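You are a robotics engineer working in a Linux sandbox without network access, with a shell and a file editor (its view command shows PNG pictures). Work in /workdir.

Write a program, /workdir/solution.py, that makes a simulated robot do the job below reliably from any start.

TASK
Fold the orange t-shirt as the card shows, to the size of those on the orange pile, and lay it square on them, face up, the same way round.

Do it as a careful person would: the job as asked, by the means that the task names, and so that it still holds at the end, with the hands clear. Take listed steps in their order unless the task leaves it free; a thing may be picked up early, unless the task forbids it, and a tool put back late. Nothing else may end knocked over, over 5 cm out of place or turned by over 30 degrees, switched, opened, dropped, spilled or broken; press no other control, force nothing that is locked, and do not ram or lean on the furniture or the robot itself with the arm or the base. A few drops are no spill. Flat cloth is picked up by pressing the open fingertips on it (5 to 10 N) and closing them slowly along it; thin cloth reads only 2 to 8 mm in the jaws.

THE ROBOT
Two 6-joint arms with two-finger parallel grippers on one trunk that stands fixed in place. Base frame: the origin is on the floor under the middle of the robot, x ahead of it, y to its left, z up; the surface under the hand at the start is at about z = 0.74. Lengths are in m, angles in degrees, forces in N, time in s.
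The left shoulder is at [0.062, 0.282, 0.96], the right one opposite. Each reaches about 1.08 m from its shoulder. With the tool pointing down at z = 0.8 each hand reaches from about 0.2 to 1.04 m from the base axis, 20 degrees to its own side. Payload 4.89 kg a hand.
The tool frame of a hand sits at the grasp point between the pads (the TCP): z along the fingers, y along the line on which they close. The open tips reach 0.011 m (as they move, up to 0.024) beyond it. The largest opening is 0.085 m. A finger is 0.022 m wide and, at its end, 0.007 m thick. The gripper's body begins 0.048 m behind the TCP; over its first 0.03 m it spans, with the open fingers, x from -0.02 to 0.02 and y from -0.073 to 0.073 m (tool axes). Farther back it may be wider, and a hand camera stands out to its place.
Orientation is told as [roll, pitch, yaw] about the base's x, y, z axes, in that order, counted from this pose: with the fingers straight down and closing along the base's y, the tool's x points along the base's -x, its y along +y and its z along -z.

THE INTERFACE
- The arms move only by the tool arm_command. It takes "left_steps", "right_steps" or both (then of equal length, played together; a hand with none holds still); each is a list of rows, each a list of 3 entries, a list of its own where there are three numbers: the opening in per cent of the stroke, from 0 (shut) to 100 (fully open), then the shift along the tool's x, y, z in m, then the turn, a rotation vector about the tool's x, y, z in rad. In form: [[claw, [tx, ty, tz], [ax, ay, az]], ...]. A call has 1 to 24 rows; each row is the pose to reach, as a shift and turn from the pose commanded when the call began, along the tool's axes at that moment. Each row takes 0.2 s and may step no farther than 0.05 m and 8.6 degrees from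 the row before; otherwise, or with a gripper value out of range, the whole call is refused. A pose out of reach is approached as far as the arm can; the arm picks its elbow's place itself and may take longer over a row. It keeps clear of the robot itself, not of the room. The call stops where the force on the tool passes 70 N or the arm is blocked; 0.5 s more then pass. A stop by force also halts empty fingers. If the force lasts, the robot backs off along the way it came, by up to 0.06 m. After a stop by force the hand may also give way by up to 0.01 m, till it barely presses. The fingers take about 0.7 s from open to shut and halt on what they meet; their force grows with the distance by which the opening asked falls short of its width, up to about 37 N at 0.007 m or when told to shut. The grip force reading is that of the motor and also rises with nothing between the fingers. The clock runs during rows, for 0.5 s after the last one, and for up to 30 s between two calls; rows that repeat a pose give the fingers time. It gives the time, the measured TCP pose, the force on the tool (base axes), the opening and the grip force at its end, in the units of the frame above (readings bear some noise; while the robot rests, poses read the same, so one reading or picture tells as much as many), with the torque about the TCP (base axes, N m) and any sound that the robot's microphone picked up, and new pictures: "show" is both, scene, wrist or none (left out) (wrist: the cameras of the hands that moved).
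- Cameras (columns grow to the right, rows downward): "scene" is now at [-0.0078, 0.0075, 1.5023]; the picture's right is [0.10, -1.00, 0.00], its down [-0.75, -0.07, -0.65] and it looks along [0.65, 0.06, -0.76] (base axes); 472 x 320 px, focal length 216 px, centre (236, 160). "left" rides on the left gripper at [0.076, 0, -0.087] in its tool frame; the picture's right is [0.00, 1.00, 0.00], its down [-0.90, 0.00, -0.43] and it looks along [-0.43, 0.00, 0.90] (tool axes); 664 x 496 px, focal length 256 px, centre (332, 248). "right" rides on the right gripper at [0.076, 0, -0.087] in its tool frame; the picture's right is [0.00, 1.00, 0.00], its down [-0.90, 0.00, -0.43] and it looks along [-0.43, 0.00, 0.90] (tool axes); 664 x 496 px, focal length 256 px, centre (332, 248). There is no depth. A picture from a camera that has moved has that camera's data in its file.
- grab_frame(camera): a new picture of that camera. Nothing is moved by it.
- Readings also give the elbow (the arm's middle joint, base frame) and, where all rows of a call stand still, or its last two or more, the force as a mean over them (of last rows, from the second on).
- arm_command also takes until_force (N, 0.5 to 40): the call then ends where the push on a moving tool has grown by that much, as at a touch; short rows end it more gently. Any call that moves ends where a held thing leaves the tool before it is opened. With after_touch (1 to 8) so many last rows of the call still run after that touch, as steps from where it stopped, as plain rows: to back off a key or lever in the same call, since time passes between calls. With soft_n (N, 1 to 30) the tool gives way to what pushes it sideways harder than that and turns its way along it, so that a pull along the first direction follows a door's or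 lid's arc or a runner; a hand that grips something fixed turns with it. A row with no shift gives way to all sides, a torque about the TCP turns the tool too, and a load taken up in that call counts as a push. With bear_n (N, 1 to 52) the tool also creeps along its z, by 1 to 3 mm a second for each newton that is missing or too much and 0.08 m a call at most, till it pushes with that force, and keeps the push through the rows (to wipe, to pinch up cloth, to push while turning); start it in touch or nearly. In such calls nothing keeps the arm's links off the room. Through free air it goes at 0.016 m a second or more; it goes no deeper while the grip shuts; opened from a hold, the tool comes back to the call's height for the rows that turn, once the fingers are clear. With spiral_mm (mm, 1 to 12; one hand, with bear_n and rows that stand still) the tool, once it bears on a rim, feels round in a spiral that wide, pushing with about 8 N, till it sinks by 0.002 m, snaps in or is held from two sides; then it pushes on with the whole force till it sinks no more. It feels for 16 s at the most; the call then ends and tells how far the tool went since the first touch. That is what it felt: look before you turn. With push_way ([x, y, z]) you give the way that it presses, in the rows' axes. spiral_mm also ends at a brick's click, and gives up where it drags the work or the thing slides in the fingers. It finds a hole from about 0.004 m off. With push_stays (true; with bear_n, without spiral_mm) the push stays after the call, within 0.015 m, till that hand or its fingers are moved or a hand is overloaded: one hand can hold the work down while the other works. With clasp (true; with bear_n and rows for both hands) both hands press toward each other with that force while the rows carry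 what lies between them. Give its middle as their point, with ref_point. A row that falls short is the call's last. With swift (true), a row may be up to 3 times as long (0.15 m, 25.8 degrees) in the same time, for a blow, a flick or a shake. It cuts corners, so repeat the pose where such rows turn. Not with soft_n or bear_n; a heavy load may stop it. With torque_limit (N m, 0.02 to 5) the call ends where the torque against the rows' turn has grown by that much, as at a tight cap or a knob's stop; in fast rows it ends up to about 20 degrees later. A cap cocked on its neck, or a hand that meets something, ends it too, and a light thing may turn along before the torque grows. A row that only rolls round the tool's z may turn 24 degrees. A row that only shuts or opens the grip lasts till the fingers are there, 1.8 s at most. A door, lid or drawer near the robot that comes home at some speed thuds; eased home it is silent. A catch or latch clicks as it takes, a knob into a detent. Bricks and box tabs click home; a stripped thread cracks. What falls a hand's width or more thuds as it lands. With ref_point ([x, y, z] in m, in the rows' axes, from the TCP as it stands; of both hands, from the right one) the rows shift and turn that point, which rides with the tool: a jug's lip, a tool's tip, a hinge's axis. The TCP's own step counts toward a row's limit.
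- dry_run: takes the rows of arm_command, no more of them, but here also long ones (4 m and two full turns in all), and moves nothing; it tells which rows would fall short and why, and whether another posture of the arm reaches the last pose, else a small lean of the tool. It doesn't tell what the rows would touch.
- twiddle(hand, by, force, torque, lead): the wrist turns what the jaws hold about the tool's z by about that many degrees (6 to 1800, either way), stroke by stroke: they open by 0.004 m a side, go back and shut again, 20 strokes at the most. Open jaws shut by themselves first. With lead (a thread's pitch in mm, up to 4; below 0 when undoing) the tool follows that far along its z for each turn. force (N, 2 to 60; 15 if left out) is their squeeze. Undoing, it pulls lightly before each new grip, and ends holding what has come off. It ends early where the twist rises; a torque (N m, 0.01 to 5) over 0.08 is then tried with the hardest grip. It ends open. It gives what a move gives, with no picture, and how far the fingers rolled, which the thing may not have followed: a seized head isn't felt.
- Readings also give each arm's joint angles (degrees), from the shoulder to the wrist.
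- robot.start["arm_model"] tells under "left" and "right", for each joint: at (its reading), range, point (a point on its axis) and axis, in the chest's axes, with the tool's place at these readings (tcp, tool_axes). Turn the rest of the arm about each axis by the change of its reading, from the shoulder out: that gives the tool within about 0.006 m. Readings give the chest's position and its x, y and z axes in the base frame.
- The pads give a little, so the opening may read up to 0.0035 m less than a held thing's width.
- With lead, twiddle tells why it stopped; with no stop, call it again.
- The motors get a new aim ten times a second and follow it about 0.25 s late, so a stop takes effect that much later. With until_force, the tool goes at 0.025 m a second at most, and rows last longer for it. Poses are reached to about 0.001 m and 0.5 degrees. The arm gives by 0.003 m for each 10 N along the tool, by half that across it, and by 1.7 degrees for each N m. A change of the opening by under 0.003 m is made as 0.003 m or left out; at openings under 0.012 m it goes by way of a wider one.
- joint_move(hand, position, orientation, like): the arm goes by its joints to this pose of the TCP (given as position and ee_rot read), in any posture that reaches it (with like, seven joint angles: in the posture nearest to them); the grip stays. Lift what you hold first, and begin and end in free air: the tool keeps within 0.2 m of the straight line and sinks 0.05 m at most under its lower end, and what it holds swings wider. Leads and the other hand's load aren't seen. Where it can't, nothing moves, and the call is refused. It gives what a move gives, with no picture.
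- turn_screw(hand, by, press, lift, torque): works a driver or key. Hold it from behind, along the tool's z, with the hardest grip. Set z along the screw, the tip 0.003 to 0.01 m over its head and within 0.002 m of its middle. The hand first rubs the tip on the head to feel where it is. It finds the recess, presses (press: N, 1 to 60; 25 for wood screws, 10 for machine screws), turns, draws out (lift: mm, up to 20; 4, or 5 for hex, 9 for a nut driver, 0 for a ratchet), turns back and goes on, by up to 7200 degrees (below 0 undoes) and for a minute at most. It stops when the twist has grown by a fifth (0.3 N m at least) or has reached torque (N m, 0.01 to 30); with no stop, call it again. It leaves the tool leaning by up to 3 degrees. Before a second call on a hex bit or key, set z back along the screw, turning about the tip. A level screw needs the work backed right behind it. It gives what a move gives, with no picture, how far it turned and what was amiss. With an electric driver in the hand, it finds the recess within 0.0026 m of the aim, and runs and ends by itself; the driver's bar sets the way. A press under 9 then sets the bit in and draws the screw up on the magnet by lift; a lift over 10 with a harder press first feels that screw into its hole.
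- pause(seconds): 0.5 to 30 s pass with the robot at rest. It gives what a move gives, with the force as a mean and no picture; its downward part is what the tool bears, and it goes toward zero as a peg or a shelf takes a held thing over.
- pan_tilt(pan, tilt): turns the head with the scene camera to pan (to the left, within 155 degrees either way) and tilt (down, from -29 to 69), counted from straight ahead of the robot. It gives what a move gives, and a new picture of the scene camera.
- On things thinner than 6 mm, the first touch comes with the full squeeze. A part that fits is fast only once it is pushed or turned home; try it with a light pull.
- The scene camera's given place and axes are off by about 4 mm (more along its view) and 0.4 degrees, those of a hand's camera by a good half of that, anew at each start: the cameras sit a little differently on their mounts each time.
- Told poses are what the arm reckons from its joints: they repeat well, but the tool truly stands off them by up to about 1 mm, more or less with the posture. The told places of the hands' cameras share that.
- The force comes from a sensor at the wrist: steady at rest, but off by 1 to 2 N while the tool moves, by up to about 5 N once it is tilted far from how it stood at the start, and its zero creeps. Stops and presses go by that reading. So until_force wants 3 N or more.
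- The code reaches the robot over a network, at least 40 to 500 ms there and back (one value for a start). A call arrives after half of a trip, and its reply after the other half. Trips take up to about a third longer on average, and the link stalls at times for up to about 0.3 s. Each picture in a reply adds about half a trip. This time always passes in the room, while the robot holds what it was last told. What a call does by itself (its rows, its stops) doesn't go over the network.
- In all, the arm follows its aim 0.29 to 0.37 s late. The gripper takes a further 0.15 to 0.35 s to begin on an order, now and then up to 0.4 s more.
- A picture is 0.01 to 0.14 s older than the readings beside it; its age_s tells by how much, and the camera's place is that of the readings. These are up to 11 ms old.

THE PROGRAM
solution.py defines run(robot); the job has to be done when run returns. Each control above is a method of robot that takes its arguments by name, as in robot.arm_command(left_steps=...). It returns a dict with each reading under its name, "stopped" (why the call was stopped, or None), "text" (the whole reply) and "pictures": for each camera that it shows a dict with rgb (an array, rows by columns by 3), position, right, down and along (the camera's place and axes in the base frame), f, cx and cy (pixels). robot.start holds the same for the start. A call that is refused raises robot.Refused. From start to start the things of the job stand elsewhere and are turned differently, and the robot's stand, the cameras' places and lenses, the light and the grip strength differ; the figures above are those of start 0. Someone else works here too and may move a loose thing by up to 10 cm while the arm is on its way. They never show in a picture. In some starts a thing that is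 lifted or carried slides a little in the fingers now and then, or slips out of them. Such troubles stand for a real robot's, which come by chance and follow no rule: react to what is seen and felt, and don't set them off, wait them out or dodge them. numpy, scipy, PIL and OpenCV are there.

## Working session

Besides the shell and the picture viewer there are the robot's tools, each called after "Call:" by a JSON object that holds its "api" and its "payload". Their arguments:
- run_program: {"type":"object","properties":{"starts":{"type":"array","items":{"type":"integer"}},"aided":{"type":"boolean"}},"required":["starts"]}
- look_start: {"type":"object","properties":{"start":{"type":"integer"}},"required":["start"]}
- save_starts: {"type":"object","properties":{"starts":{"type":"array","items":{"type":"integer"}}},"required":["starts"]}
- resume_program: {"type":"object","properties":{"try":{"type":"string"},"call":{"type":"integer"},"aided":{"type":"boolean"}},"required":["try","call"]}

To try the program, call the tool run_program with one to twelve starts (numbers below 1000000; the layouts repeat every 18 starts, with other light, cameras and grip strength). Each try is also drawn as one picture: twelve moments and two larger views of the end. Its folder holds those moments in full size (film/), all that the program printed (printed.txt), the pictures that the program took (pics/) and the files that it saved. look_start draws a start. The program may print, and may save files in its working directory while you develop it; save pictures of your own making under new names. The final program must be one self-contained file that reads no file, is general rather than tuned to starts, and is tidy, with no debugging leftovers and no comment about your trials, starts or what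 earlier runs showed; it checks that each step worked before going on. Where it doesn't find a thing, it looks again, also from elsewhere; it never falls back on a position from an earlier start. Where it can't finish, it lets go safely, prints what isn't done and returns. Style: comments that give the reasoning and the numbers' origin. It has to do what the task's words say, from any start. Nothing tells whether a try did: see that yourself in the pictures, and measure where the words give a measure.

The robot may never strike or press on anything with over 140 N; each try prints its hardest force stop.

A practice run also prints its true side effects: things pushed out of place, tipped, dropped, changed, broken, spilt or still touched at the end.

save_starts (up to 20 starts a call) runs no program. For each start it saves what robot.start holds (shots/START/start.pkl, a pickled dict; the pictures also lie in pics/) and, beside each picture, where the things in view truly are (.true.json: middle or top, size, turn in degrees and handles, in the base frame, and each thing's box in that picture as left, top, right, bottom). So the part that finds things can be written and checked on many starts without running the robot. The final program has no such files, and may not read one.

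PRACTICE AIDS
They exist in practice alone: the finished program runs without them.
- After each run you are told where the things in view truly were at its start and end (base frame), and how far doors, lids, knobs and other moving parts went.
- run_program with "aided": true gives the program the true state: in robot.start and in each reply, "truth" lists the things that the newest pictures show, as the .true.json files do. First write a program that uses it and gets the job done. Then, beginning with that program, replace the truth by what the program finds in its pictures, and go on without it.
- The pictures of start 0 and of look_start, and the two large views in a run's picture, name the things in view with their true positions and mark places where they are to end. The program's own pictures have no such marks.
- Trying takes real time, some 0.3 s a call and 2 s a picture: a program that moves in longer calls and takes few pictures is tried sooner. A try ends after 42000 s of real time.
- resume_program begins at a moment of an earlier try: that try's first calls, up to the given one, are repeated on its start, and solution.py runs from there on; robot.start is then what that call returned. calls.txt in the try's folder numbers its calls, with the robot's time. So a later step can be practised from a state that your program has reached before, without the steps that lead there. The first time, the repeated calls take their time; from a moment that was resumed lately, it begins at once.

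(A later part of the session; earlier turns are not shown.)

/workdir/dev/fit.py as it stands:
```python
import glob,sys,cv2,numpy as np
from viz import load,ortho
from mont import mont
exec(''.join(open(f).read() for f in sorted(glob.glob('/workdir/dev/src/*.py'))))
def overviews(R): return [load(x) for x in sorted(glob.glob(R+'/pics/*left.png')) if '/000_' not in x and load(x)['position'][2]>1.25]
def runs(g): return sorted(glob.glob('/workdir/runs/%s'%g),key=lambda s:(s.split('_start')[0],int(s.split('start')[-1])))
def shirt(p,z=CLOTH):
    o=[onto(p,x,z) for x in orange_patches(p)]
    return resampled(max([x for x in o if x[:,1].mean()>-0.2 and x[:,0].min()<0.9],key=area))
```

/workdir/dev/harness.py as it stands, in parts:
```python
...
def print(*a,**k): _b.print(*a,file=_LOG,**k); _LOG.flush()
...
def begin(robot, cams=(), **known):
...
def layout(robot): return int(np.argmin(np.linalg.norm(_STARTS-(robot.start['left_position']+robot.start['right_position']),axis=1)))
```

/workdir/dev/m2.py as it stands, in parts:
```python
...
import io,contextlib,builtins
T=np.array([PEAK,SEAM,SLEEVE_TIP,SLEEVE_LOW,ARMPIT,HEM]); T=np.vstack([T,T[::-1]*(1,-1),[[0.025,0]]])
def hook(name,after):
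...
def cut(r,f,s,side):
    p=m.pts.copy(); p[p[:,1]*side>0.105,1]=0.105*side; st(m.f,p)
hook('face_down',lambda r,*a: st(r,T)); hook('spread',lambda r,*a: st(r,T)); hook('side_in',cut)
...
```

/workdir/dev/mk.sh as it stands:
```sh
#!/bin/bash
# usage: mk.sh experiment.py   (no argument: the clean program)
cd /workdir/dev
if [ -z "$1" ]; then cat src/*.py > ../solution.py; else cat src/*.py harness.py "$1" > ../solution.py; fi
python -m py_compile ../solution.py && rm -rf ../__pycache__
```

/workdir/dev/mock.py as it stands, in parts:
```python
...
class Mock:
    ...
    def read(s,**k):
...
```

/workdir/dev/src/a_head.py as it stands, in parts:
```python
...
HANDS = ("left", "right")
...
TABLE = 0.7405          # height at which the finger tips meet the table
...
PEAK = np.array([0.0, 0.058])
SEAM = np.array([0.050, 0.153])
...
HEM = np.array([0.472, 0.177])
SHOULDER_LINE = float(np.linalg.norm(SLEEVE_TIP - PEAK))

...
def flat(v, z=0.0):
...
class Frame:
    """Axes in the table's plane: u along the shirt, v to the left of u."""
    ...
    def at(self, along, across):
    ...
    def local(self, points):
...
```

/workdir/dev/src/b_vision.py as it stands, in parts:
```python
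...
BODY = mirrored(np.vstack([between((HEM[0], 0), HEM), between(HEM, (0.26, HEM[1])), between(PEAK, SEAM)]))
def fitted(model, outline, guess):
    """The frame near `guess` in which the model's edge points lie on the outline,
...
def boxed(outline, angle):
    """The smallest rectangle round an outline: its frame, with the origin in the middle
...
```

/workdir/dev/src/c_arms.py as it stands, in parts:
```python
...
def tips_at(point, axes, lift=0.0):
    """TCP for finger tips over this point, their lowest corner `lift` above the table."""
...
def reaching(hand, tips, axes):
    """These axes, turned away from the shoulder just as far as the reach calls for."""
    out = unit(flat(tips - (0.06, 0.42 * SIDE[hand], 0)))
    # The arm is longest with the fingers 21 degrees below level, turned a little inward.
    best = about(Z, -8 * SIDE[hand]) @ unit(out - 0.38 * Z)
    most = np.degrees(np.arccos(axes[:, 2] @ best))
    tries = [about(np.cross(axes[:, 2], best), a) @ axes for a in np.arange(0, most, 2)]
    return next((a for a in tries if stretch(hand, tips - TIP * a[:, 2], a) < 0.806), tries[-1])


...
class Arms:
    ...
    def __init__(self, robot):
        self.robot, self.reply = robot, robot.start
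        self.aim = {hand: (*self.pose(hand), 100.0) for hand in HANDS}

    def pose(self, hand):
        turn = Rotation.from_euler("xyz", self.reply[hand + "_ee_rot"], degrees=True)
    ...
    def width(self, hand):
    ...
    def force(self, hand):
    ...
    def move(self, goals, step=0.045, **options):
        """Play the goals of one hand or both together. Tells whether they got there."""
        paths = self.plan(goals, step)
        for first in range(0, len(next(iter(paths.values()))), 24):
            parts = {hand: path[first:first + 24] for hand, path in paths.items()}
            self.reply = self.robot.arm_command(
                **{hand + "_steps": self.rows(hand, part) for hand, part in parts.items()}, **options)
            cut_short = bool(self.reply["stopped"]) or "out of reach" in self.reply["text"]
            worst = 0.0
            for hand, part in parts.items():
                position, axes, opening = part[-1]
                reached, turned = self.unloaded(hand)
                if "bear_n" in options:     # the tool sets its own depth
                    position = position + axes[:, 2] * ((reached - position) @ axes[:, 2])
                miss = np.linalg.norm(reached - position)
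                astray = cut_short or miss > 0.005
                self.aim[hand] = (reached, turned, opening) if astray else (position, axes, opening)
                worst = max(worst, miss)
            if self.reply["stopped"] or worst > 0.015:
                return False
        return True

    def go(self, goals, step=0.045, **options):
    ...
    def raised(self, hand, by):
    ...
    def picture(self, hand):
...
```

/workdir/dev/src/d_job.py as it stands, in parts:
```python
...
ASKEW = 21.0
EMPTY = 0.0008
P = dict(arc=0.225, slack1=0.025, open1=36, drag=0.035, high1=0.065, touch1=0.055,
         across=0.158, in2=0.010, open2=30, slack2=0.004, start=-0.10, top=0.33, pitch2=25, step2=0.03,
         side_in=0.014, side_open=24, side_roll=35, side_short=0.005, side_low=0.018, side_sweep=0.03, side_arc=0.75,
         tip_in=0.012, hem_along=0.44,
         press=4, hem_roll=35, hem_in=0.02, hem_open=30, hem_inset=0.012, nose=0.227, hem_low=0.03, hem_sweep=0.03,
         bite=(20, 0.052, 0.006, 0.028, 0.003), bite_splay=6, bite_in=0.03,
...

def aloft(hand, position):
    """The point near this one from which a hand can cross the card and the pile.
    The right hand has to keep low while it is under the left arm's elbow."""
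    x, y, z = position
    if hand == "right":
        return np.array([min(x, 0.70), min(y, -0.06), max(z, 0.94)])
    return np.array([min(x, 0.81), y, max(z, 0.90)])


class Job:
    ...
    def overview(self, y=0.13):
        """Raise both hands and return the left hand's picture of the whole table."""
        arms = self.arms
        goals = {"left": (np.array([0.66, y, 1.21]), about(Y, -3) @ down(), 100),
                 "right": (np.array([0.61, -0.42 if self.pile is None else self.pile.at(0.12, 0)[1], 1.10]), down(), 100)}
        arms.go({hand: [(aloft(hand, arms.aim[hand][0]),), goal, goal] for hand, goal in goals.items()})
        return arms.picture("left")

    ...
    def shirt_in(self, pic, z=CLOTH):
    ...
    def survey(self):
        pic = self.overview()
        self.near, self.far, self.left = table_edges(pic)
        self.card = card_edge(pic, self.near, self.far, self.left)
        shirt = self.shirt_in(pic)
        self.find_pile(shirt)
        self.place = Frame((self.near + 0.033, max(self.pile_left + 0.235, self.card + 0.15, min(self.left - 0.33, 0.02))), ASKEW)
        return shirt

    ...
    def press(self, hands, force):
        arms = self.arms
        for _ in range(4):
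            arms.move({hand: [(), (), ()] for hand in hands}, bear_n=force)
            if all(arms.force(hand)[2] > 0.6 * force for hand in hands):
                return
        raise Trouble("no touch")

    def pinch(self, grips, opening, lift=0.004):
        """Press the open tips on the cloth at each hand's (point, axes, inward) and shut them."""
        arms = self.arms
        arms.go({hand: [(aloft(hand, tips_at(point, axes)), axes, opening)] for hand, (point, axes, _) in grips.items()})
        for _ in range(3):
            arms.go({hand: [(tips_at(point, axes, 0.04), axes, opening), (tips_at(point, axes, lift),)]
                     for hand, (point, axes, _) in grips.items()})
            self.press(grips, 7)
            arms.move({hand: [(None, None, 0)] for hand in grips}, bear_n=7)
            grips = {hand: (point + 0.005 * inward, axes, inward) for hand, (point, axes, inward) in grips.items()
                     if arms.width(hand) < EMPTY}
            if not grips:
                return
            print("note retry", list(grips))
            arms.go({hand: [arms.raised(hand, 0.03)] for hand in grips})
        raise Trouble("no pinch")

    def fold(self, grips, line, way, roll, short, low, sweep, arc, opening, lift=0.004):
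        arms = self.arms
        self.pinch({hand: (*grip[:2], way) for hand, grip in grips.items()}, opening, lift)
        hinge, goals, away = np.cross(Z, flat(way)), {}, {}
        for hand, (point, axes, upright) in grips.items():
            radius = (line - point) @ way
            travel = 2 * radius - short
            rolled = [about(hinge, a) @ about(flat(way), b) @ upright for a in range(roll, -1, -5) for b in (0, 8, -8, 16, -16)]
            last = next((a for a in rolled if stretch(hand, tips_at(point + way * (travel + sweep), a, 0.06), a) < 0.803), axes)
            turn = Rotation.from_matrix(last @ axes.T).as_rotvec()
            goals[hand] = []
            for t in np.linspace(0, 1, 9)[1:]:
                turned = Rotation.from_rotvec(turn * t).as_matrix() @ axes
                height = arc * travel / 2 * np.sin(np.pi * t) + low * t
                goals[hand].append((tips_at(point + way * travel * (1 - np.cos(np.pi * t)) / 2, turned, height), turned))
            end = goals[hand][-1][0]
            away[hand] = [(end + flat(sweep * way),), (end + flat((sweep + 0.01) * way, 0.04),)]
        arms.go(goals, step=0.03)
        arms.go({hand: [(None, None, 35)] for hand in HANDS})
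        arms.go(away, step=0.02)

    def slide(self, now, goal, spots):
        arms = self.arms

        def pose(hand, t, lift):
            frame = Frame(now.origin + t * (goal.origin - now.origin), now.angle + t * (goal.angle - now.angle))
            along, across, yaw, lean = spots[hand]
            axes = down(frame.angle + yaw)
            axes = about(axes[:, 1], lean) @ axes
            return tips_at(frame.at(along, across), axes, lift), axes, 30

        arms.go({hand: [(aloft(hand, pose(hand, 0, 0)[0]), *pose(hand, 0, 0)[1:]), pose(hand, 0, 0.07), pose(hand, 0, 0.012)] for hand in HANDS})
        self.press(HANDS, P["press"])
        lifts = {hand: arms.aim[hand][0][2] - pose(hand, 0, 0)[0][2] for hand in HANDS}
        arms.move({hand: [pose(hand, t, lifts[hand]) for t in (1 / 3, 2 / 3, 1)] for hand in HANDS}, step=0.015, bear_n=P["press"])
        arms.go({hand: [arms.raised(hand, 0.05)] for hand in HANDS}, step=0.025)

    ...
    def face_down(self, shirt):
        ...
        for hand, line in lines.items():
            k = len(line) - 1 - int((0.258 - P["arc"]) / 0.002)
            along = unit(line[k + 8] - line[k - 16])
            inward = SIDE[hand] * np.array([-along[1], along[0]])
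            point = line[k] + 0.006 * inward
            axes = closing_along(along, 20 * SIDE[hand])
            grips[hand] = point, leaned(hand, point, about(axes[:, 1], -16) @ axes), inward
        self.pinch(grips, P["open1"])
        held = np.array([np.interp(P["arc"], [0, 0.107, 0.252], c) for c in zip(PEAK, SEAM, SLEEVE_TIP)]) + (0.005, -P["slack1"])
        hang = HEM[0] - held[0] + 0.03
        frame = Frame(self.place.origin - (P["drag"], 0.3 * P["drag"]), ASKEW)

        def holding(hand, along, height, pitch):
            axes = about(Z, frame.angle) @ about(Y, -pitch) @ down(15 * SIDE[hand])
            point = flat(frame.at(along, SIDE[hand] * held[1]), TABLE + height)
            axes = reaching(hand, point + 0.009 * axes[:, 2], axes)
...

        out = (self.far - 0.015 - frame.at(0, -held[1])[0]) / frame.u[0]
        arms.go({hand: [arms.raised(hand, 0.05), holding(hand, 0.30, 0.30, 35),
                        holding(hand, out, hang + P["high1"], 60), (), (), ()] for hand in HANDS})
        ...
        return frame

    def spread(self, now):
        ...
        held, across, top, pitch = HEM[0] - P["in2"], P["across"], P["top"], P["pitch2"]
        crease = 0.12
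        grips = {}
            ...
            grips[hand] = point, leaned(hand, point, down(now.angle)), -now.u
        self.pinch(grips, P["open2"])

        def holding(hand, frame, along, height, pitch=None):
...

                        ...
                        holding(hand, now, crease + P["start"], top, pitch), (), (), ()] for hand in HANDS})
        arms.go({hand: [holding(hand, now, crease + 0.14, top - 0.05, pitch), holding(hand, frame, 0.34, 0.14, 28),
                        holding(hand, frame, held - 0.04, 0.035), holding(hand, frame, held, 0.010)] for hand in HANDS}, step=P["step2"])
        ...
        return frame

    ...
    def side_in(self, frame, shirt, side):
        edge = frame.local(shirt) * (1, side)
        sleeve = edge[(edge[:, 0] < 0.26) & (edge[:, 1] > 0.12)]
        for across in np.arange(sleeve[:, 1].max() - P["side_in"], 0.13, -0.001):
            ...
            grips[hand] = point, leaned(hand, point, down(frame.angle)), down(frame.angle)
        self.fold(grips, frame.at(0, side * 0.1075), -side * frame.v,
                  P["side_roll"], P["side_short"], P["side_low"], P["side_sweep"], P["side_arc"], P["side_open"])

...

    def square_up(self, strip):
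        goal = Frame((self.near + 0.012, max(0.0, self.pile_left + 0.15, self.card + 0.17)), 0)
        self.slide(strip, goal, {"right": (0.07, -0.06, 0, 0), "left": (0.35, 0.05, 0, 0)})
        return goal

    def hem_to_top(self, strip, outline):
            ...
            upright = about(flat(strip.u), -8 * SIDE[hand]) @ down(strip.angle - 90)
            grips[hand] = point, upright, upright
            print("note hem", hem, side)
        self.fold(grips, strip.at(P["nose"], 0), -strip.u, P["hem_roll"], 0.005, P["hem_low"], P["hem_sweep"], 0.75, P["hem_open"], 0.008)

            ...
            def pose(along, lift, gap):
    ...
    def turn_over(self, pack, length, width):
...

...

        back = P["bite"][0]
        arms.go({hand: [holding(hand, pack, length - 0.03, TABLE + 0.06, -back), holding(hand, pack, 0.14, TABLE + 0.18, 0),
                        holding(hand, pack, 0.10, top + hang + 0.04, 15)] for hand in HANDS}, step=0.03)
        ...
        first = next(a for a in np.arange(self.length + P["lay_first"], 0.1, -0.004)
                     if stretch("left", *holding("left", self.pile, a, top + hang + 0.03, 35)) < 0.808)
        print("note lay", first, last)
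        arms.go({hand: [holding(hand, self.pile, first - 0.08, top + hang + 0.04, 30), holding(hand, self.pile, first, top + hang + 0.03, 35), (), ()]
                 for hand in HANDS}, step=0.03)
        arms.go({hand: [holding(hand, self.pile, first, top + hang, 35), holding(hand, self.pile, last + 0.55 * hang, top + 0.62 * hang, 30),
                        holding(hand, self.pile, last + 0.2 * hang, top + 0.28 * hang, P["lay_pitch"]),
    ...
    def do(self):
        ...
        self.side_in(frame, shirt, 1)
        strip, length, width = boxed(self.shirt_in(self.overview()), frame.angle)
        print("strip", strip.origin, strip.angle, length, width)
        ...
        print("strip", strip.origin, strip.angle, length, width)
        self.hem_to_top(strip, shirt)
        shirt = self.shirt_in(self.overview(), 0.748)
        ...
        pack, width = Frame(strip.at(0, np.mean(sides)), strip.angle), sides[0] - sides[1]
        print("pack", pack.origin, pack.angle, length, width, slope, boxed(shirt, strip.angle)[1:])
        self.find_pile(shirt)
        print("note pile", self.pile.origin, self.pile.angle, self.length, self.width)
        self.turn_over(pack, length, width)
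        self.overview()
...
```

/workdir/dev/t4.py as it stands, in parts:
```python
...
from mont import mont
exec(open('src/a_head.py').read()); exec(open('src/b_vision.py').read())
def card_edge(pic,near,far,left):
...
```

View /workdir/dev/out/a.png

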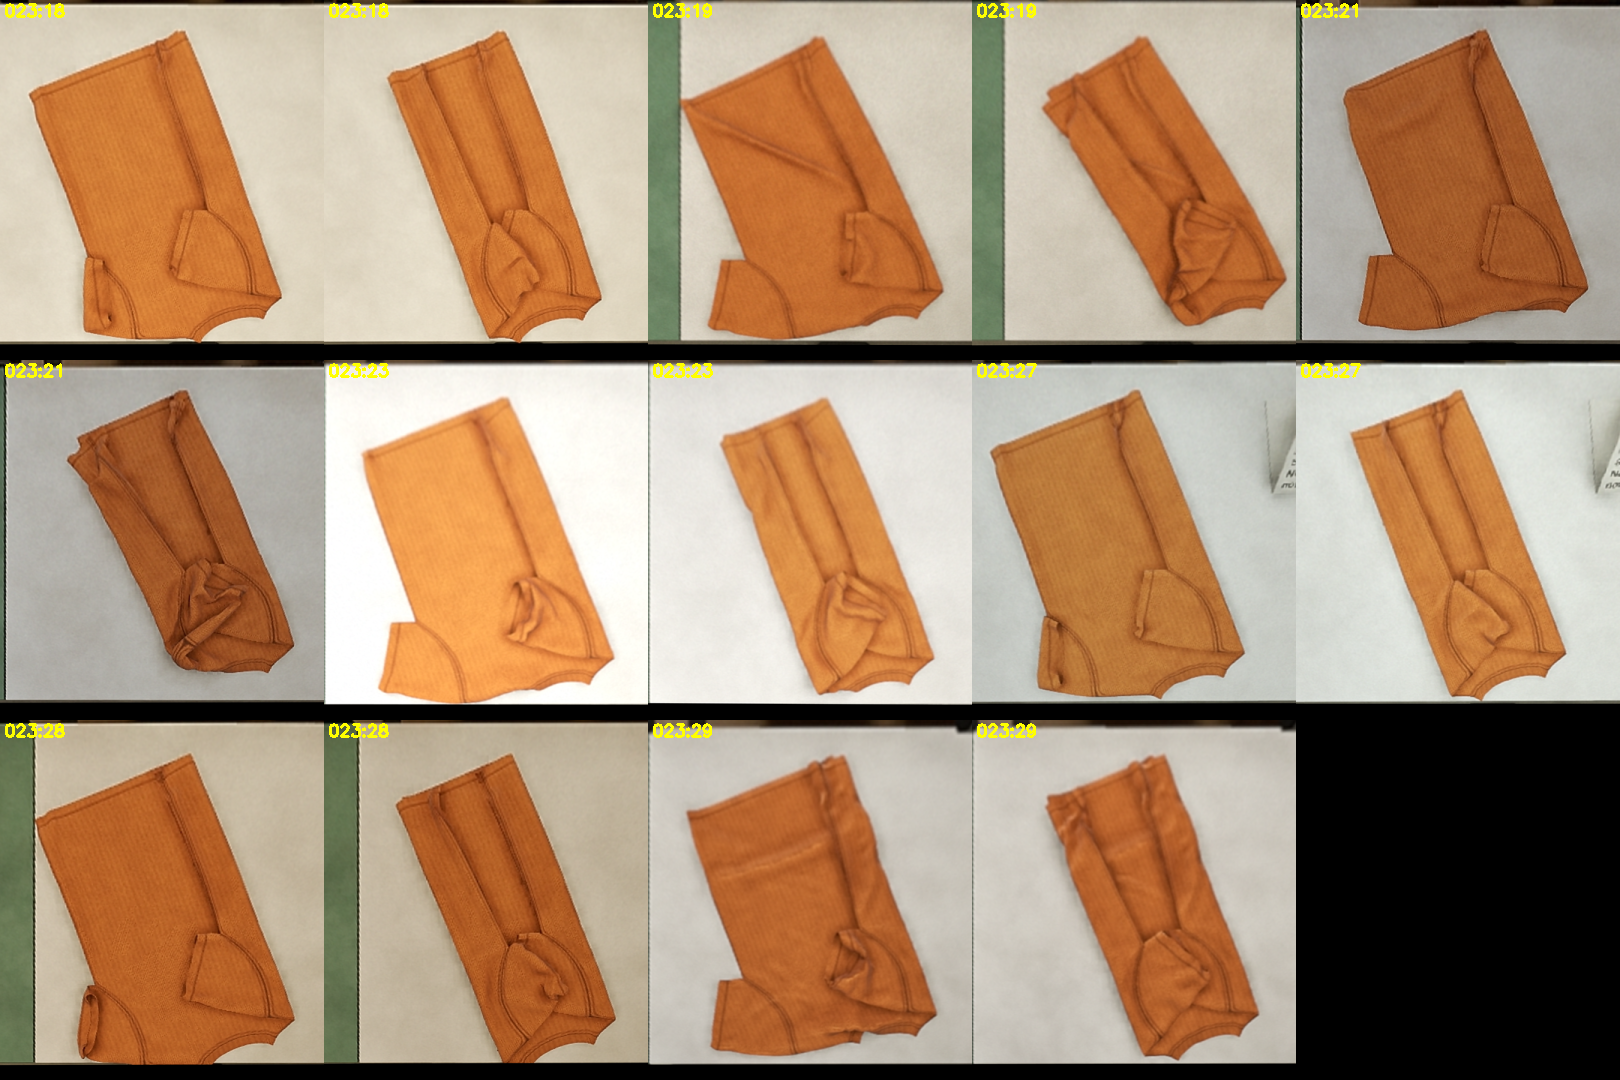

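```bash
cd /workdir/dev; python - <<'E'
from fit import *
np.set_printoptions(precision=3,suppress=True,linewidth=200)
for R in runs('022_start18')+runs('023_start18')+runs('023_start28'):
    s=shirt(overviews(R)[2]); f,_=fitted(BODY,s,Frame((0.45,0.01),21)); e=f.local(s)+(0.022,0)
    r=e[(e[:,1]<0)&(e[:,0]<0.13)]; print([round(float(r[np.argmin(abs(r[:,1]+a)),0]),3) for a in (0.002,0.03,0.058,0.08,0.105,0.13,0.153,0.18,0.22,0.25,0.27)])
    r=e[(e[:,1]<-0.17)&(e[:,0]>0.18)&(e[:,0]<0.24)]; print(r[::5].tolist().__repr__()[:0],r[::6].round(3).tolist())
E
grep -h -B3 -A2 'note lay' ../runs/023_start{18,19,22,26,29}/log.txt | grep '^#' | cut -c1-235
```

```text
[0.015, 0.012, 0.001, 0.015, 0.023, 0.033, 0.043, 0.057, 0.08, 0.099, 0.109]
 [[0.181, -0.237], [0.19, -0.23], [0.201, -0.224], [0.21, -0.217], [0.208, -0.205], [0.204, -0.194], [0.2, -0.183], [0.209, -0.178], [0.221, -0.178], [0.233, -0.178]]
[0.017, 0.013, 0.002, 0.016, 0.024, 0.034, 0.043, 0.056, 0.079, 0.098, 0.125]
 [[0.18, -0.235], [0.191, -0.229], [0.201, -0.223], [0.21, -0.216], [0.208, -0.205], [0.204, -0.193], [0.2, -0.182], [0.208, -0.177], [0.22, -0.176], [0.232, -0.176]]
[0.011, 0.007, -0.004, 0.01, 0.02, 0.029, 0.039, 0.052, 0.075, 0.095, 0.108]
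 [[0.181, -0.237], [0.191, -0.23], [0.201, -0.225], [0.21, -0.217], [0.207, -0.205], [0.204, -0.194], [0.2, -0.183], [0.21, -0.179], [0.222, -0.178], [0.234, -0.178]]
#63 t168.0 real 3821 n6  | l [0.6384, 0.1046, 0.7687] [-20.0, -5.4, -86.4] F[0.8, 0.4, 4.5] w0.0144 g5 | r [0.6428, -0.0545, 0.7683] [20.3, -5.6, 89.4] F[1.0, 1.2, 5.5] w0.0152 g4
#64 t169.7 real 3966 n1  | l [0.6353, 0.1043, 0.7693] [-20.2, -5.6, -86.4] F[-0.4, 0.5, 6.9] w0.0084 g36 | r [0.6401, -0.0549, 0.7699] [20.1, -5.9, 89.4] F[-1.4, -0.2, 10.7] w0.0076 g36
#65 t173.0 real 4205 n11  | l [0.5334, 0.102, 1.0491] [15.0, -5.7, -90.0] F[-0.3, -0.4, 0.5] w0.0080 g34 | r [0.5386, -0.0578, 1.0479] [-15.1, -5.8, 92.8] F[0.0, 0.8, -0.4] w0.0068 g34
#66 t177.3 real 4406 n17  | l [0.6977, -0.2319, 1.0347] [35.6, -9.6, -92.0] F[-1.0, -1.1, -0.2] w0.0080 g32 | r [0.7115, -0.3942, 1.0341] [-35.2, -4.8, 98.4] F[-0.9, 1.1, -0.9] w0.0068 g34
#67 t181.8 real 4566 n18  | l [0.4782, -0.2512, 0.8308] [20.6, -11.0, -89.2] F[0.9, 0.2, 0.4] w0.0080 g33 | r [0.4926, -0.4126, 0.8311] [-20.1, -5.5, 96.8] F[-0.5, 1.3, -0.1] w0.0068 g34
#64 t159.2 real 3553 n6  | l [0.6583, 0.0754, 0.7693] [-30.0, -5.0, -85.3] F[-1.8, 0.1, 3.3] w0.0135 g3 | r [0.6622, -0.0758, 0.7691] [30.2, -5.1, 88.5] F[0.2, -0.9, 2.3] w0.0139 g2
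#65 t160.9 real 3679 n1  | l [0.6557, 0.0758, 0.7701] [-30.4, -5.0, -85.2] F[-2.7, 0.9, 10.4] w0.0073 g38 | r [0.66, -0.0758, 0.7697] [30.3, -5.2, 88.4] F[-1.8, -0.2, 10.9] w0.0076 g25
#66 t164.1 real 3910 n12  | l [0.5347, 0.0728, 1.0625] [15.1, -5.8, -89.9] F[-0.6, 0.4, 0.1] w0.0069 g36 | r [0.539, -0.0791, 1.0626] [-15.1, -5.7, 92.9] F[-0.1, 0.1, -0.5] w0.0069 g23
#67 t169.4 real 4270 n23  | l [0.7309, -0.4206, 1.0373] [62.9, -34.3, -132.7] F[-0.8, -2.7, 0.0] w0.0069 g36 | r [0.7151, -0.584, 1.049] [-35.3, -4.9, 87.3] F[-0.4, 3.0, -0.3] w0.0069 g22
#68 t173.8 real 4436 n18  | l [0.5285, -0.4117, 0.825] [20.6, -11.1, -99.7] F[1.4, -0.2, 1.4] w0.0069 g36 | r [0.5131, -0.5644, 0.824] [-20.3, -5.5, 86.3] F[0.5, -0.1, 0.2] w0.0069 g22
#65 t159.6 real 3405 n6  | l [0.6395, 0.0808, 0.7692] [-20.0, -5.6, -86.2] F[1.1, 0.3, 3.8] w0.0140 g4 | r [0.6453, -0.0795, 0.769] [20.0, -5.7, 89.8] F[-0.6, 0.4, 3.7] w0.0140 g4
#66 t161.5 real 3572 n1  | l [0.6368, 0.081, 0.7695] [-20.2, -5.7, -86.2] F[0.6, -0.7, 6.7] w0.0088 g28 | r [0.6424, -0.0792, 0.7693] [20.3, -6.0, 89.8] F[-2.0, 1.6, 7.0] w0.0077 g29
#67 t164.8 real 3817 n11  | l [0.5313, 0.0777, 1.0533] [14.9, -5.6, -89.6] F[0.5, -0.6, -0.4] w0.0077 g24 | r [0.5369, -0.0831, 1.0533] [-15.1, -5.6, 93.5] F[-0.8, 0.7, 0.1] w0.0073 g28
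#68 t169.8 real 4158 n21  | l [0.7235, -0.347, 1.0377] [38.5, -19.3, -92.5] F[0.4, -2.2, 0.2] w0.0077 g24 | r [0.7583, -0.512, 1.0397] [-35.1, -5.0, 105.5] F[-0.9, 1.4, 0.5] w0.0073 g27
#69 t174.2 real 4392 n18  | l [0.5078, -0.3983, 0.8244] [20.5, -11.3, -82.3] F[0.7, -0.8, 0.1] w0.0077 g25 | r [0.5427, -0.5584, 0.8243] [-20.1, -5.8, 104.1] F[0.0, 0.9, 1.4] w0.0073 g28
#64 t171.8 real 4195 n6  | l [0.6445, 0.0776, 0.7689] [-20.3, -5.5, -85.7] F[0.4, 0.7, 6.3] w0.0156 g4 | r [0.6493, -0.0823, 0.7686] [20.0, -5.7, 90.3] F[0.2, 0.4, 3.8] w0.0144 g3
#65 t173.4 real 4356 n1  | l [0.6417, 0.0774, 0.7699] [-20.5, -5.5, -85.6] F[-2.9, 1.2, 12.1] w0.0092 g30 | r [0.6464, -0.0822, 0.7691] [20.5, -5.9, 90.2] F[-1.0, 2.1, 7.1] w0.0084 g29
#66 t176.7 real 4470 n12  | l [0.5334, 0.0735, 1.0557] [14.9, -5.6, -89.3] F[0.3, -0.5, -1.2] w0.0080 g26 | r [0.5388, -0.0871, 1.0564] [-14.9, -5.8, 93.8] F[0.0, -0.2, -0.8] w0.0076 g26
#67 t181.2 real 4638 n18  | l [0.7154, -0.3015, 1.0423] [35.5, -9.9, -98.1] F[0.3, -1.4, -0.5] w0.0076 g26 | r [0.7121, -0.465, 1.0426] [-35.2, -4.7, 92.1] F[0.6, 0.2, -0.9] w0.0072 g26
#68 t186.1 real 4985 n19  | l [0.4909, -0.2973, 0.8237] [20.5, -11.1, -95.4] F[1.1, -0.6, 0.8] w0.0080 g26 | r [0.4864, -0.4601, 0.8237] [-20.3, -5.8, 91.0] F[0.1, 0.3, 0.7] w0.0072 g26
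#64 t153.2 real 3861 n6  | l [0.6308, 0.0828, 0.768] [-15.3, -5.8, -87.6] F[-1.5, 0.3, 7.0] w0.0179 g5 | r [0.6332, -0.0731, 0.7685] [15.0, -5.8, 89.4] F[1.1, 0.9, 3.6] w0.0160 g3
#65 t154.9 real 4028 n1  | l [0.628, 0.083, 0.7702] [-15.3, -6.1, -87.7] F[-0.2, -0.9, 9.7] w0.0105 g28 | r [0.6307, -0.0734, 0.7694] [15.3, -5.9, 89.3] F[2.0, 0.9, 5.9] w0.0090 g29
#66 t158.1 real 4292 n12  | l [0.5297, 0.0813, 1.0534] [14.8, -5.8, -90.7] F[0.2, -0.9, -0.2] w0.0094 g24 | r [0.533, -0.0752, 1.0551] [-14.9, -5.5, 92.3] F[0.3, 0.0, -1.1] w0.0082 g29
#67 t162.6 real 4481 n19  | l [0.7636, -0.2809, 1.0395] [36.2, -11.4, -94.4] F[-0.1, -1.4, -0.4] w0.0094 g24 | r [0.7754, -0.4403, 1.041] [-35.4, -4.8, 97.4] F[-1.0, -0.6, -2.7] w0.0074 g28
#68 t167.3 real 4744 n19  | l [0.5217, -0.2977, 0.8233] [20.5, -11.2, -90.5] F[1.6, -0.8, 1.7] w0.0094 g25 | r [0.5335, -0.4564, 0.8245] [-20.3, -5.8, 96.1] F[0.5, -0.3, -1.1] w0.0074 g28
```

```bash
cd /workdir/dev; python - <<'E'
s=open('src/a_head.py').read()
a=s.index('SEAM = '); b=s.index('SHOULDER_LINE')
s=s[:a]+'''SEAM = np.array([0.043, 0.153])
SLEEVE_TIP = np.array([0.119, 0.276])
SLEEVE_LOW = np.array([0.210, 0.217])
ARMPIT = np.array([0.200, 0.178])
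HEM = np.array([0.494, 0.177])
'''+s[b:]
open('src/a_head.py','w').write(s)
s=open('src/c_arms.py').read()
s=s.replace("        self.aim = {hand: (*self.pose(hand), 100.0) for hand in HANDS}\n","        self.aim = {hand: (*self.pose(hand), 100.0) for hand in HANDS}\n        self.pressed = set()\n")
s=s.replace('''                astray = cut_short or miss > 0.005
''','''                # After a press the robot's aim is known only to some 5 mm, until the hand is free again.
                touching = "bear_n" in options or np.linalg.norm(self.force(hand)) > 4
                astray = cut_short or miss > 0.005 or hand in self.pressed and not touching
                self.pressed = self.pressed | {hand} if touching else self.pressed - {hand}
''')
s=s.replace("a) < 0.806), tries[-1])","a) < 0.810), tries[-1])")
open('src/c_arms.py','w').write(s)

s=open('src/d_job.py').read()
a=s.index('P = dict('); b=s.index('def aloft')
s=s[:a]+'''P = dict(arc=0.225, open1=36, drag=0.07, high1=0.065, touch1=0.055,
         across=0.160, in2=0.011, open2=32, slack2=0.004, start=-0.09, top=0.335, pitch2=25, step2=0.03,
         side_in=0.014, side_open=24, side_roll=35, half=0.102, half_hem=0.101, side_low=0.020, side_sweep=0.03, side_arc=0.75,
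         tip_in=0.012, hem_along=0.462,
         press=4, hem_roll=35, hem_in=0.02, hem_open=28, hem_inset=0.014, nose=0.243, hem_low=0.03, hem_sweep=0.03,
         bite=(20, 0.052, 0.006, 0.028, 0.003), bite_splay=6, bite_in=0.028,
         hang=-0.008, lay_slack=0.0, lay_first=0.015, lay_last=0.030, lay_pitch=20, lay_splay=12, lay_z=0.022, slide=(0.09, -0.06, 0.37, -0.06))


'''+s[b:]
s=s.replace("Frame((self.near + 0.033, max(self.pile_left + 0.235, self.card + 0.15, min(self.left - 0.33, 0.02))), ASKEW)","Frame((self.far - 0.547, max(self.pile_left + 0.232, self.card + 0.142, min(self.left - 0.338, 0.012))), ASKEW)")
s=s.replace("for _ in range(4):\n            arms.move({hand: [(), (), ()]","for _ in range(8):\n            arms.move({hand: [(), (), ()]")
s=s.replace("def pinch(self, grips, opening, lift=0.004):","def pinch(self, grips, opening, lift=0.004, least=EMPTY, creep=0.005):")
s=s.replace("        arms = self.arms\n        arms.go({hand: [(aloft(hand, tips_at(point, axes)), axes, opening)] for","        arms, hands = self.arms, list(grips)\n        arms.go({hand: [(aloft(hand, tips_at(point, axes)), axes, opening)] for")
s=s.replace("(point + 0.005 * inward, axes, inward)","(point + creep * inward, axes, inward)").replace("if arms.width(hand) < EMPTY}","if arms.width(hand) < least}")
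s=s.replace('''            if not grips:
                return
''','''            if not grips:
                arms.go({hand: [arms.raised(hand, 0.014)] for hand in hands}, step=0.007)
                return
            least = EMPTY
''')
s=s.replace("def fold(self, grips, line, way, roll, short, low, sweep, arc, opening, lift=0.004):","def fold(self, grips, lines, way, roll, low, sweep, arc, opening, lift=0.004):")
s=s.replace('''            radius = (line - point) @ way
            travel = 2 * radius - short
''','''            travel = 2 * (lines[hand] - point) @ way
''')
s=s.replace('''        held = np.array([np.interp(P["arc"], [0, 0.107, 0.252], c) for c in zip(PEAK, SEAM, SLEEVE_TIP)]) + (0.005, -P["slack1"])
''','''        held = (0.146, 0.223)
''')
s=s.replace("holding(hand, 0.30, 0.30, 35)","holding(hand, 0.32, 0.30, 35)")
s=s.replace("crease = 0.12","crease = 0.142").replace("holding(hand, frame, 0.34, 0.14, 28)","holding(hand, frame, 0.36, 0.14, 28)")
s=s.replace('self.pinch(grips, P["open2"])','self.pinch(grips, P["open2"], least=0.0015, creep=0.002)')
s=s.replace("edge[:, 0] < 0.26","edge[:, 0] < 0.28")
s=s.replace('''frame.at(0, side * 0.1075), -side * frame.v,
                  P["side_roll"], P["side_short"], ''','''{"right": frame.at(0, side * (P["half"] + 0.004)), "left": frame.at(0, side * (P["half_hem"] + 0.004))}, -side * frame.v,
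                  P["side_roll"], ''')
s=s.replace('''self.fold(grips, strip.at(P["nose"], 0), -strip.u, P["hem_roll"], 0.005, ''','''self.fold(grips, dict.fromkeys(HANDS, strip.at(P["nose"] + 0.0025, 0)), -strip.u, P["hem_roll"], ''')
s=s.replace("            grips[hand] = point, upright, upright\n","            grips[hand] = point, reaching(hand, flat(point, TABLE + 0.04), upright), upright\n")
s=s.replace("Frame((self.near + 0.012, max(0.0","Frame((self.near - 0.006, max(0.0")
s=s.replace('''{"right": (0.07, -0.06, 0, 0), "left": (0.35, 0.05, 0, 0)}''','''{"right": (*P["slide"][:2], 0, 0), "left": (*P["slide"][2:], 0, 0)}''')
s=s.replace("pose(hand, 0, 0.012)]","pose(hand, 0, 0.009)]")
s=s.replace('''        arms.go({hand: [holding(hand, pack, length - 0.03, TABLE + 0.06, -back), holding(hand, pack, 0.14, TABLE + 0.18, 0),''','''        arms.go({hand: [arms.raised(hand, 0.02)] for hand in HANDS}, step=0.01)
        arms.go({hand: [holding(hand, pack, length - 0.035, TABLE + 0.06, -back), holding(hand, pack, 0.14, TABLE + 0.19, 0),''')
s=s.replace("35)) < 0.808)","35)) < 0.8125)")
s=s.replace('''        arms.go({hand: [holding(hand, self.pile, first - 0.08, top + hang + 0.04, 30), holding(hand, self.pile, first, top + hang + 0.03, 35), (), ()]
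                 for hand in HANDS}, step=0.03)
''','''        arms.go({hand: [holding(hand, self.pile, first - 0.08, top + hang + 0.04, 30)] for hand in HANDS}, step=0.03)
        arms.picture("right"), arms.picture("scene")
        arms.go({hand: [holding(hand, self.pile, first, top + hang + 0.03, 35), (), ()] for hand in HANDS}, step=0.02)
''')
# strip from hem and sides
s=s.replace('''    def square_up(self, strip):''','''    def strip_in(self, outline, guess):
        """The frame and width of the shirt with its sides folded in, from its hem and its sides."""
        frame = guess
        for _ in range(3):
            along, across = frame.local(outline).T
            middle = (along > 0.1) & (along < 0.44)
            sides = [np.polyfit(along[keep], across[keep], 1) for keep in (middle & (across > 0), middle & (across < 0))]
            slope, offset = np.mean(sides, 0)
            hem = np.median(along[(along > 0.4) & (abs(across) < 0.07)])
            frame = Frame(frame.at(hem - HEM[0], offset), frame.angle + np.degrees(slope))
        print("strip", frame.origin, frame.angle, np.polyval(sides[0] - sides[1], [0.1, 0.44]), along.min())
        return frame

    def square_up(self, strip):''')
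a=s.index("        strip, length, width = boxed(self.shirt_in(self.overview()), frame.angle)"); b=s.index("        self.hem_to_top(strip, shirt)")
s=s[:a]+'''        strip = self.square_up(self.strip_in(self.shirt_in(self.overview()), frame))
        shirt = self.shirt_in(self.overview())
        strip = self.strip_in(shirt, strip)
'''+s[b:]
s=s.replace('            print("note hem", hem, side)\n','')
s=s.replace(', slope, boxed(shirt, strip.angle)[1:])',', slope)').replace('''        print("note pile", self.pile.origin, self.pile.angle, self.length, self.width)\n''','')
s=s.replace('goals = {"left": (np.array([0.66, y, 1.21])','goals = {"left": (np.array([0.64, y, 1.21])')
open('src/d_job.py','w').write(s)
s=open('m2.py').read().replace("T=np.vstack([T,T[::-1]*(1,-1),[[0.025,0]]])","T=np.vstack([T,T[::-1]*(1,-1),[[0.016,0]]])").replace("0.105*side","0.102*side").replace("side>0.105","side>0.102")
open('m2.py','w').write(s)
E
cat > e5.py <<'E'
V={0:{},
1:dict(drag=0.06,top=0.34,start=-0.08,hem_inset=0.010),
2:dict(drag=0.08,top=0.33,start=-0.10,hem_inset=0.02,bite=(30,0.045,0.006,0.02,0.003)),
3:dict(drag=0.06,top=0.33,start=-0.11,side_low=0.024,hem_low=0.036),
4:dict(drag=0.08,top=0.35,start=-0.06,hem_along=0.45,hem_sweep=0.02,bite=(30,0.055,0.006,0.025,0.003)),
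5:dict(drag=0.09,top=0.32,start=-0.12,hem_in=0.016,hem_open=24,bite_in=0.02),
6:dict(top=0.35,start=-0.09,side_in=0.018,side_open=32,hem_roll=25,bite_in=0.036),
7:dict(bite_in=0.02,half_hem=0.098),
8:dict(drag=0.05,top=0.33,start=-0.10,half=0.10,half_hem=0.098,hem_roll=45),
9:dict(top=0.32,start=-0.13,hem_inset=0.02,side_low=0.016),
10:dict(drag=0.06,top=0.32,start=-0.12,side_in=0.018,side_open=32,hem_in=0.024,hem_open=36,lay_first=0.03),
11:dict(drag=0.08,top=0.345,start=-0.09,hem_along=0.47,hem_inset=0.026,lay_z=0.028)}
def run(robot):
    P.update(V.get(layout(robot),{}))
    job=begin(robot)
    try: job.do()
    except Exception as e:
        import traceback; print(traceback.format_exc()); _b.print('ERR',repr(e))
E
sed -i 's/if camera==.scene.: return dict(pictures={})/if camera=="scene": return dict(pictures={"scene":dict(position=(0,0,0))})/' mock.py
python m2.py e5.py 0 1 2 3 4 5 6 7 8 9 10 11 17 2>&1 | cut -c1-250 | head -70; cat log.txt | grep -v '^#'
```

```text
  0 side_in D left 0.81 call 43 row 4
  1 turn_over D left 0.81 call 72 row 6
  2 hem_to_top -gap -0.057 w3-cam call 56 row 0
  2 turn_over -gap -0.06 w3-cam call 60 row 0
  7 turn_over D left 0.811 call 72 row 4
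  9 face_down -card -0.015 right jaw call 7 row 0
  9 spread -card -0.003 right w1 call 22 row 0
  9 side_in -gap -0.057 upper-w2 call 33 row 4
  9 hem_to_top -gap -0.058 w3-cam call 59 row 4
  11 side_in -gap -0.059 elbow-w3 call 31 row 14
  11 hem_to_top -gap -0.045 w3-cam call 56 row 0
  11 turn_over -gap -0.048 w3-cam call 60 row 0
  17 spread -card -0.008 right w1 call 21 row 21
strip [0.4438 0.0284] 20.95960514590782 [0.2041 0.2035] -0.0006569930545135682
strip [0.4215 0.0122] -0.011422141543337377 [0.2044 0.2039] 0.0011340968270271423
pack [0.4215 0.0135] -0.011422141543337377 0.2407100716452361 0.20841974270641522 -0.0002442591029552794
note lay 0.25976069243907035 0.012525310396917112
strip [0.4441 0.0069] 21.023933169419653 [0.2049 0.2034] -0.0006989240742308363
strip [0.4215 0.0001] -0.010135887308796996 [0.204  0.2044] 0.0014093954976077139
pack [0.4215 0.0017] -0.010135887308796996 0.24076910552769337 0.20832752787090542 -0.00023182775087417934
note lay 0.23926064231499755 0.01224576839365209
strip [0.444  0.0068] 21.031469096311422 [0.205  0.2034] -0.0006492227253471135
strip [0.4216 0.0001] 0.0025308191672834923 [0.204  0.2043] 0.0013914993878878898
pack [0.4216 0.0016] 0.0025308191672834923 0.24065103478796798 0.20832575064862058 2.5394301754712652e-05
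note lay 0.26016492968391947 0.012756947447975734
strip [0.4441 0.0117] 21.05719752925536 [0.2047 0.2037] -2.3497053288811947e-05
strip [0.4215 0.0001] 0.006661623238762331 [0.204  0.2043] 0.0014307085206344272
pack [0.4215 0.0016] 0.006661623238762331 0.24068189777298912 0.20850932610313977 0.00018840631462316634
note lay 0.25995931396396366 0.012638708095487259
strip [0.4441 0.0117] 21.056379980874397 [0.2047 0.2037] -3.9024231170465424e-05
strip [0.4216 0.0001] -0.008192676531350529 [0.204  0.2043] 0.0013860052798064814
pack [0.4216 0.0016] -0.008192676531350529 0.24065787178975276 0.20852003381450768 -0.00012263407524552728
note lay 0.2602383406234314 0.0127902344168393
strip [0.4441 0.0117] 21.057796077926678 [0.2046 0.2037] -1.1373235223005727e-05
strip [0.4215 0.0002] -0.02067443207558693 [0.204  0.2044] 0.0013600455355612811
pack [0.4215 0.0017] -0.02067443207558693 0.2407125562620472 0.20829404857880418 -0.00036853524210216126
note lay 0.2601337142224059 0.01271057898017933
strip [0.4441 0.0117] 21.060915567541215 [0.2047 0.2036] -1.2844961263991621e-05
strip [0.4215 0.0001] -0.005506862863132028 [0.204  0.2043] 0.0014138544329513458
pack [0.4215 0.0017] -0.005506862863132028 0.24068580696758812 0.20831423929967058 -6.300279153118375e-05
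note lay 0.26060764108712237 0.012960917059767114
strip [ 0.4439 -0.0432] 21.039917937874456 [0.2048 0.2036] -0.00015410799877655767
strip [0.4215 0.0001] -0.006881752736213551 [0.2039 0.2044] 0.0014487926860243365
pack [0.4215 0.0017] -0.006881752736213551 0.24077569667601104 0.2083172875267118 -0.0001228125375193562
note lay 0.2028374886402594 0.012030895982124205
strip [0.4441 0.0117] 21.06145422567851 [0.2047 0.2036] -1.2844568865894746e-05
strip [0.4215 0.0001] -0.004968276557145136 [0.204  0.2043] 0.0014138544328312324
pack [0.4215 0.0017] -0.004968276557145136 0.24069719175387902 0.20831430380755617 -7.240289592180143e-05
note lay 0.2601285956356034 0.012715701940862193
strip [0.4439 0.0518] 21.021652985526575 [0.2045 0.2038] -0.00011422457508168074
strip [0.4215 0.08  ] 0.009176845035582562 [0.2043 0.2041] 0.0013801559668440747
pack [0.4215 0.0805] 0.009176845035582562 0.2406164298908433 0.2080349872541802 0.00015216944098238582
note lay 0.2610418939835985 0.01321273204637759
strip [0.444  0.0069] 21.015260233838376 [0.2049 0.2035] -0.0006608239235342824
strip [0.4215 0.0002] -0.01645104923401048 [0.204  0.2044] 0.0013683566195703874
pack [0.4215 0.0017] -0.01645104923401048 0.24073276950075206 0.20855029128856112 -0.00029687916065175194
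note lay 0.27339162369527625 0.011829427097262108
strip [0.4441 0.0117] 21.059307075989988 [0.2047 0.2037] 3.519119882533169e-05
strip [0.4216 0.0001] 0.001973277208489323 [0.204  0.2043] 0.0013895856979010324
pack [0.4216 0.0016] 0.001973277208489323 0.24064785102857725 0.2083259088631625 2.576131147798059e-06
note lay 0.25983763696793305 0.012594892969677893
strip [0.4439 0.0334] 21.000414906945508 [0.2038 0.2043] 1.1719234264047584e-05
strip [0.4215 0.0521] -0.00988230069009415 [0.2042 0.204 ] 0.001393772368824
pack [0.4215 0.0531] -0.00988230069009415 0.24063217065602396 0.2085876323626302 -8.910018480671477e-05
note lay 0.25970049871159234 0.012534164027784182
```

```bash
cd /workdir/dev; sed -i 's/lay_last=0.030/lay_last=0.036/' src/d_job.py; ./mk.sh e5.py; cp e5.py e5_024.py
```

```text
(no output)
```

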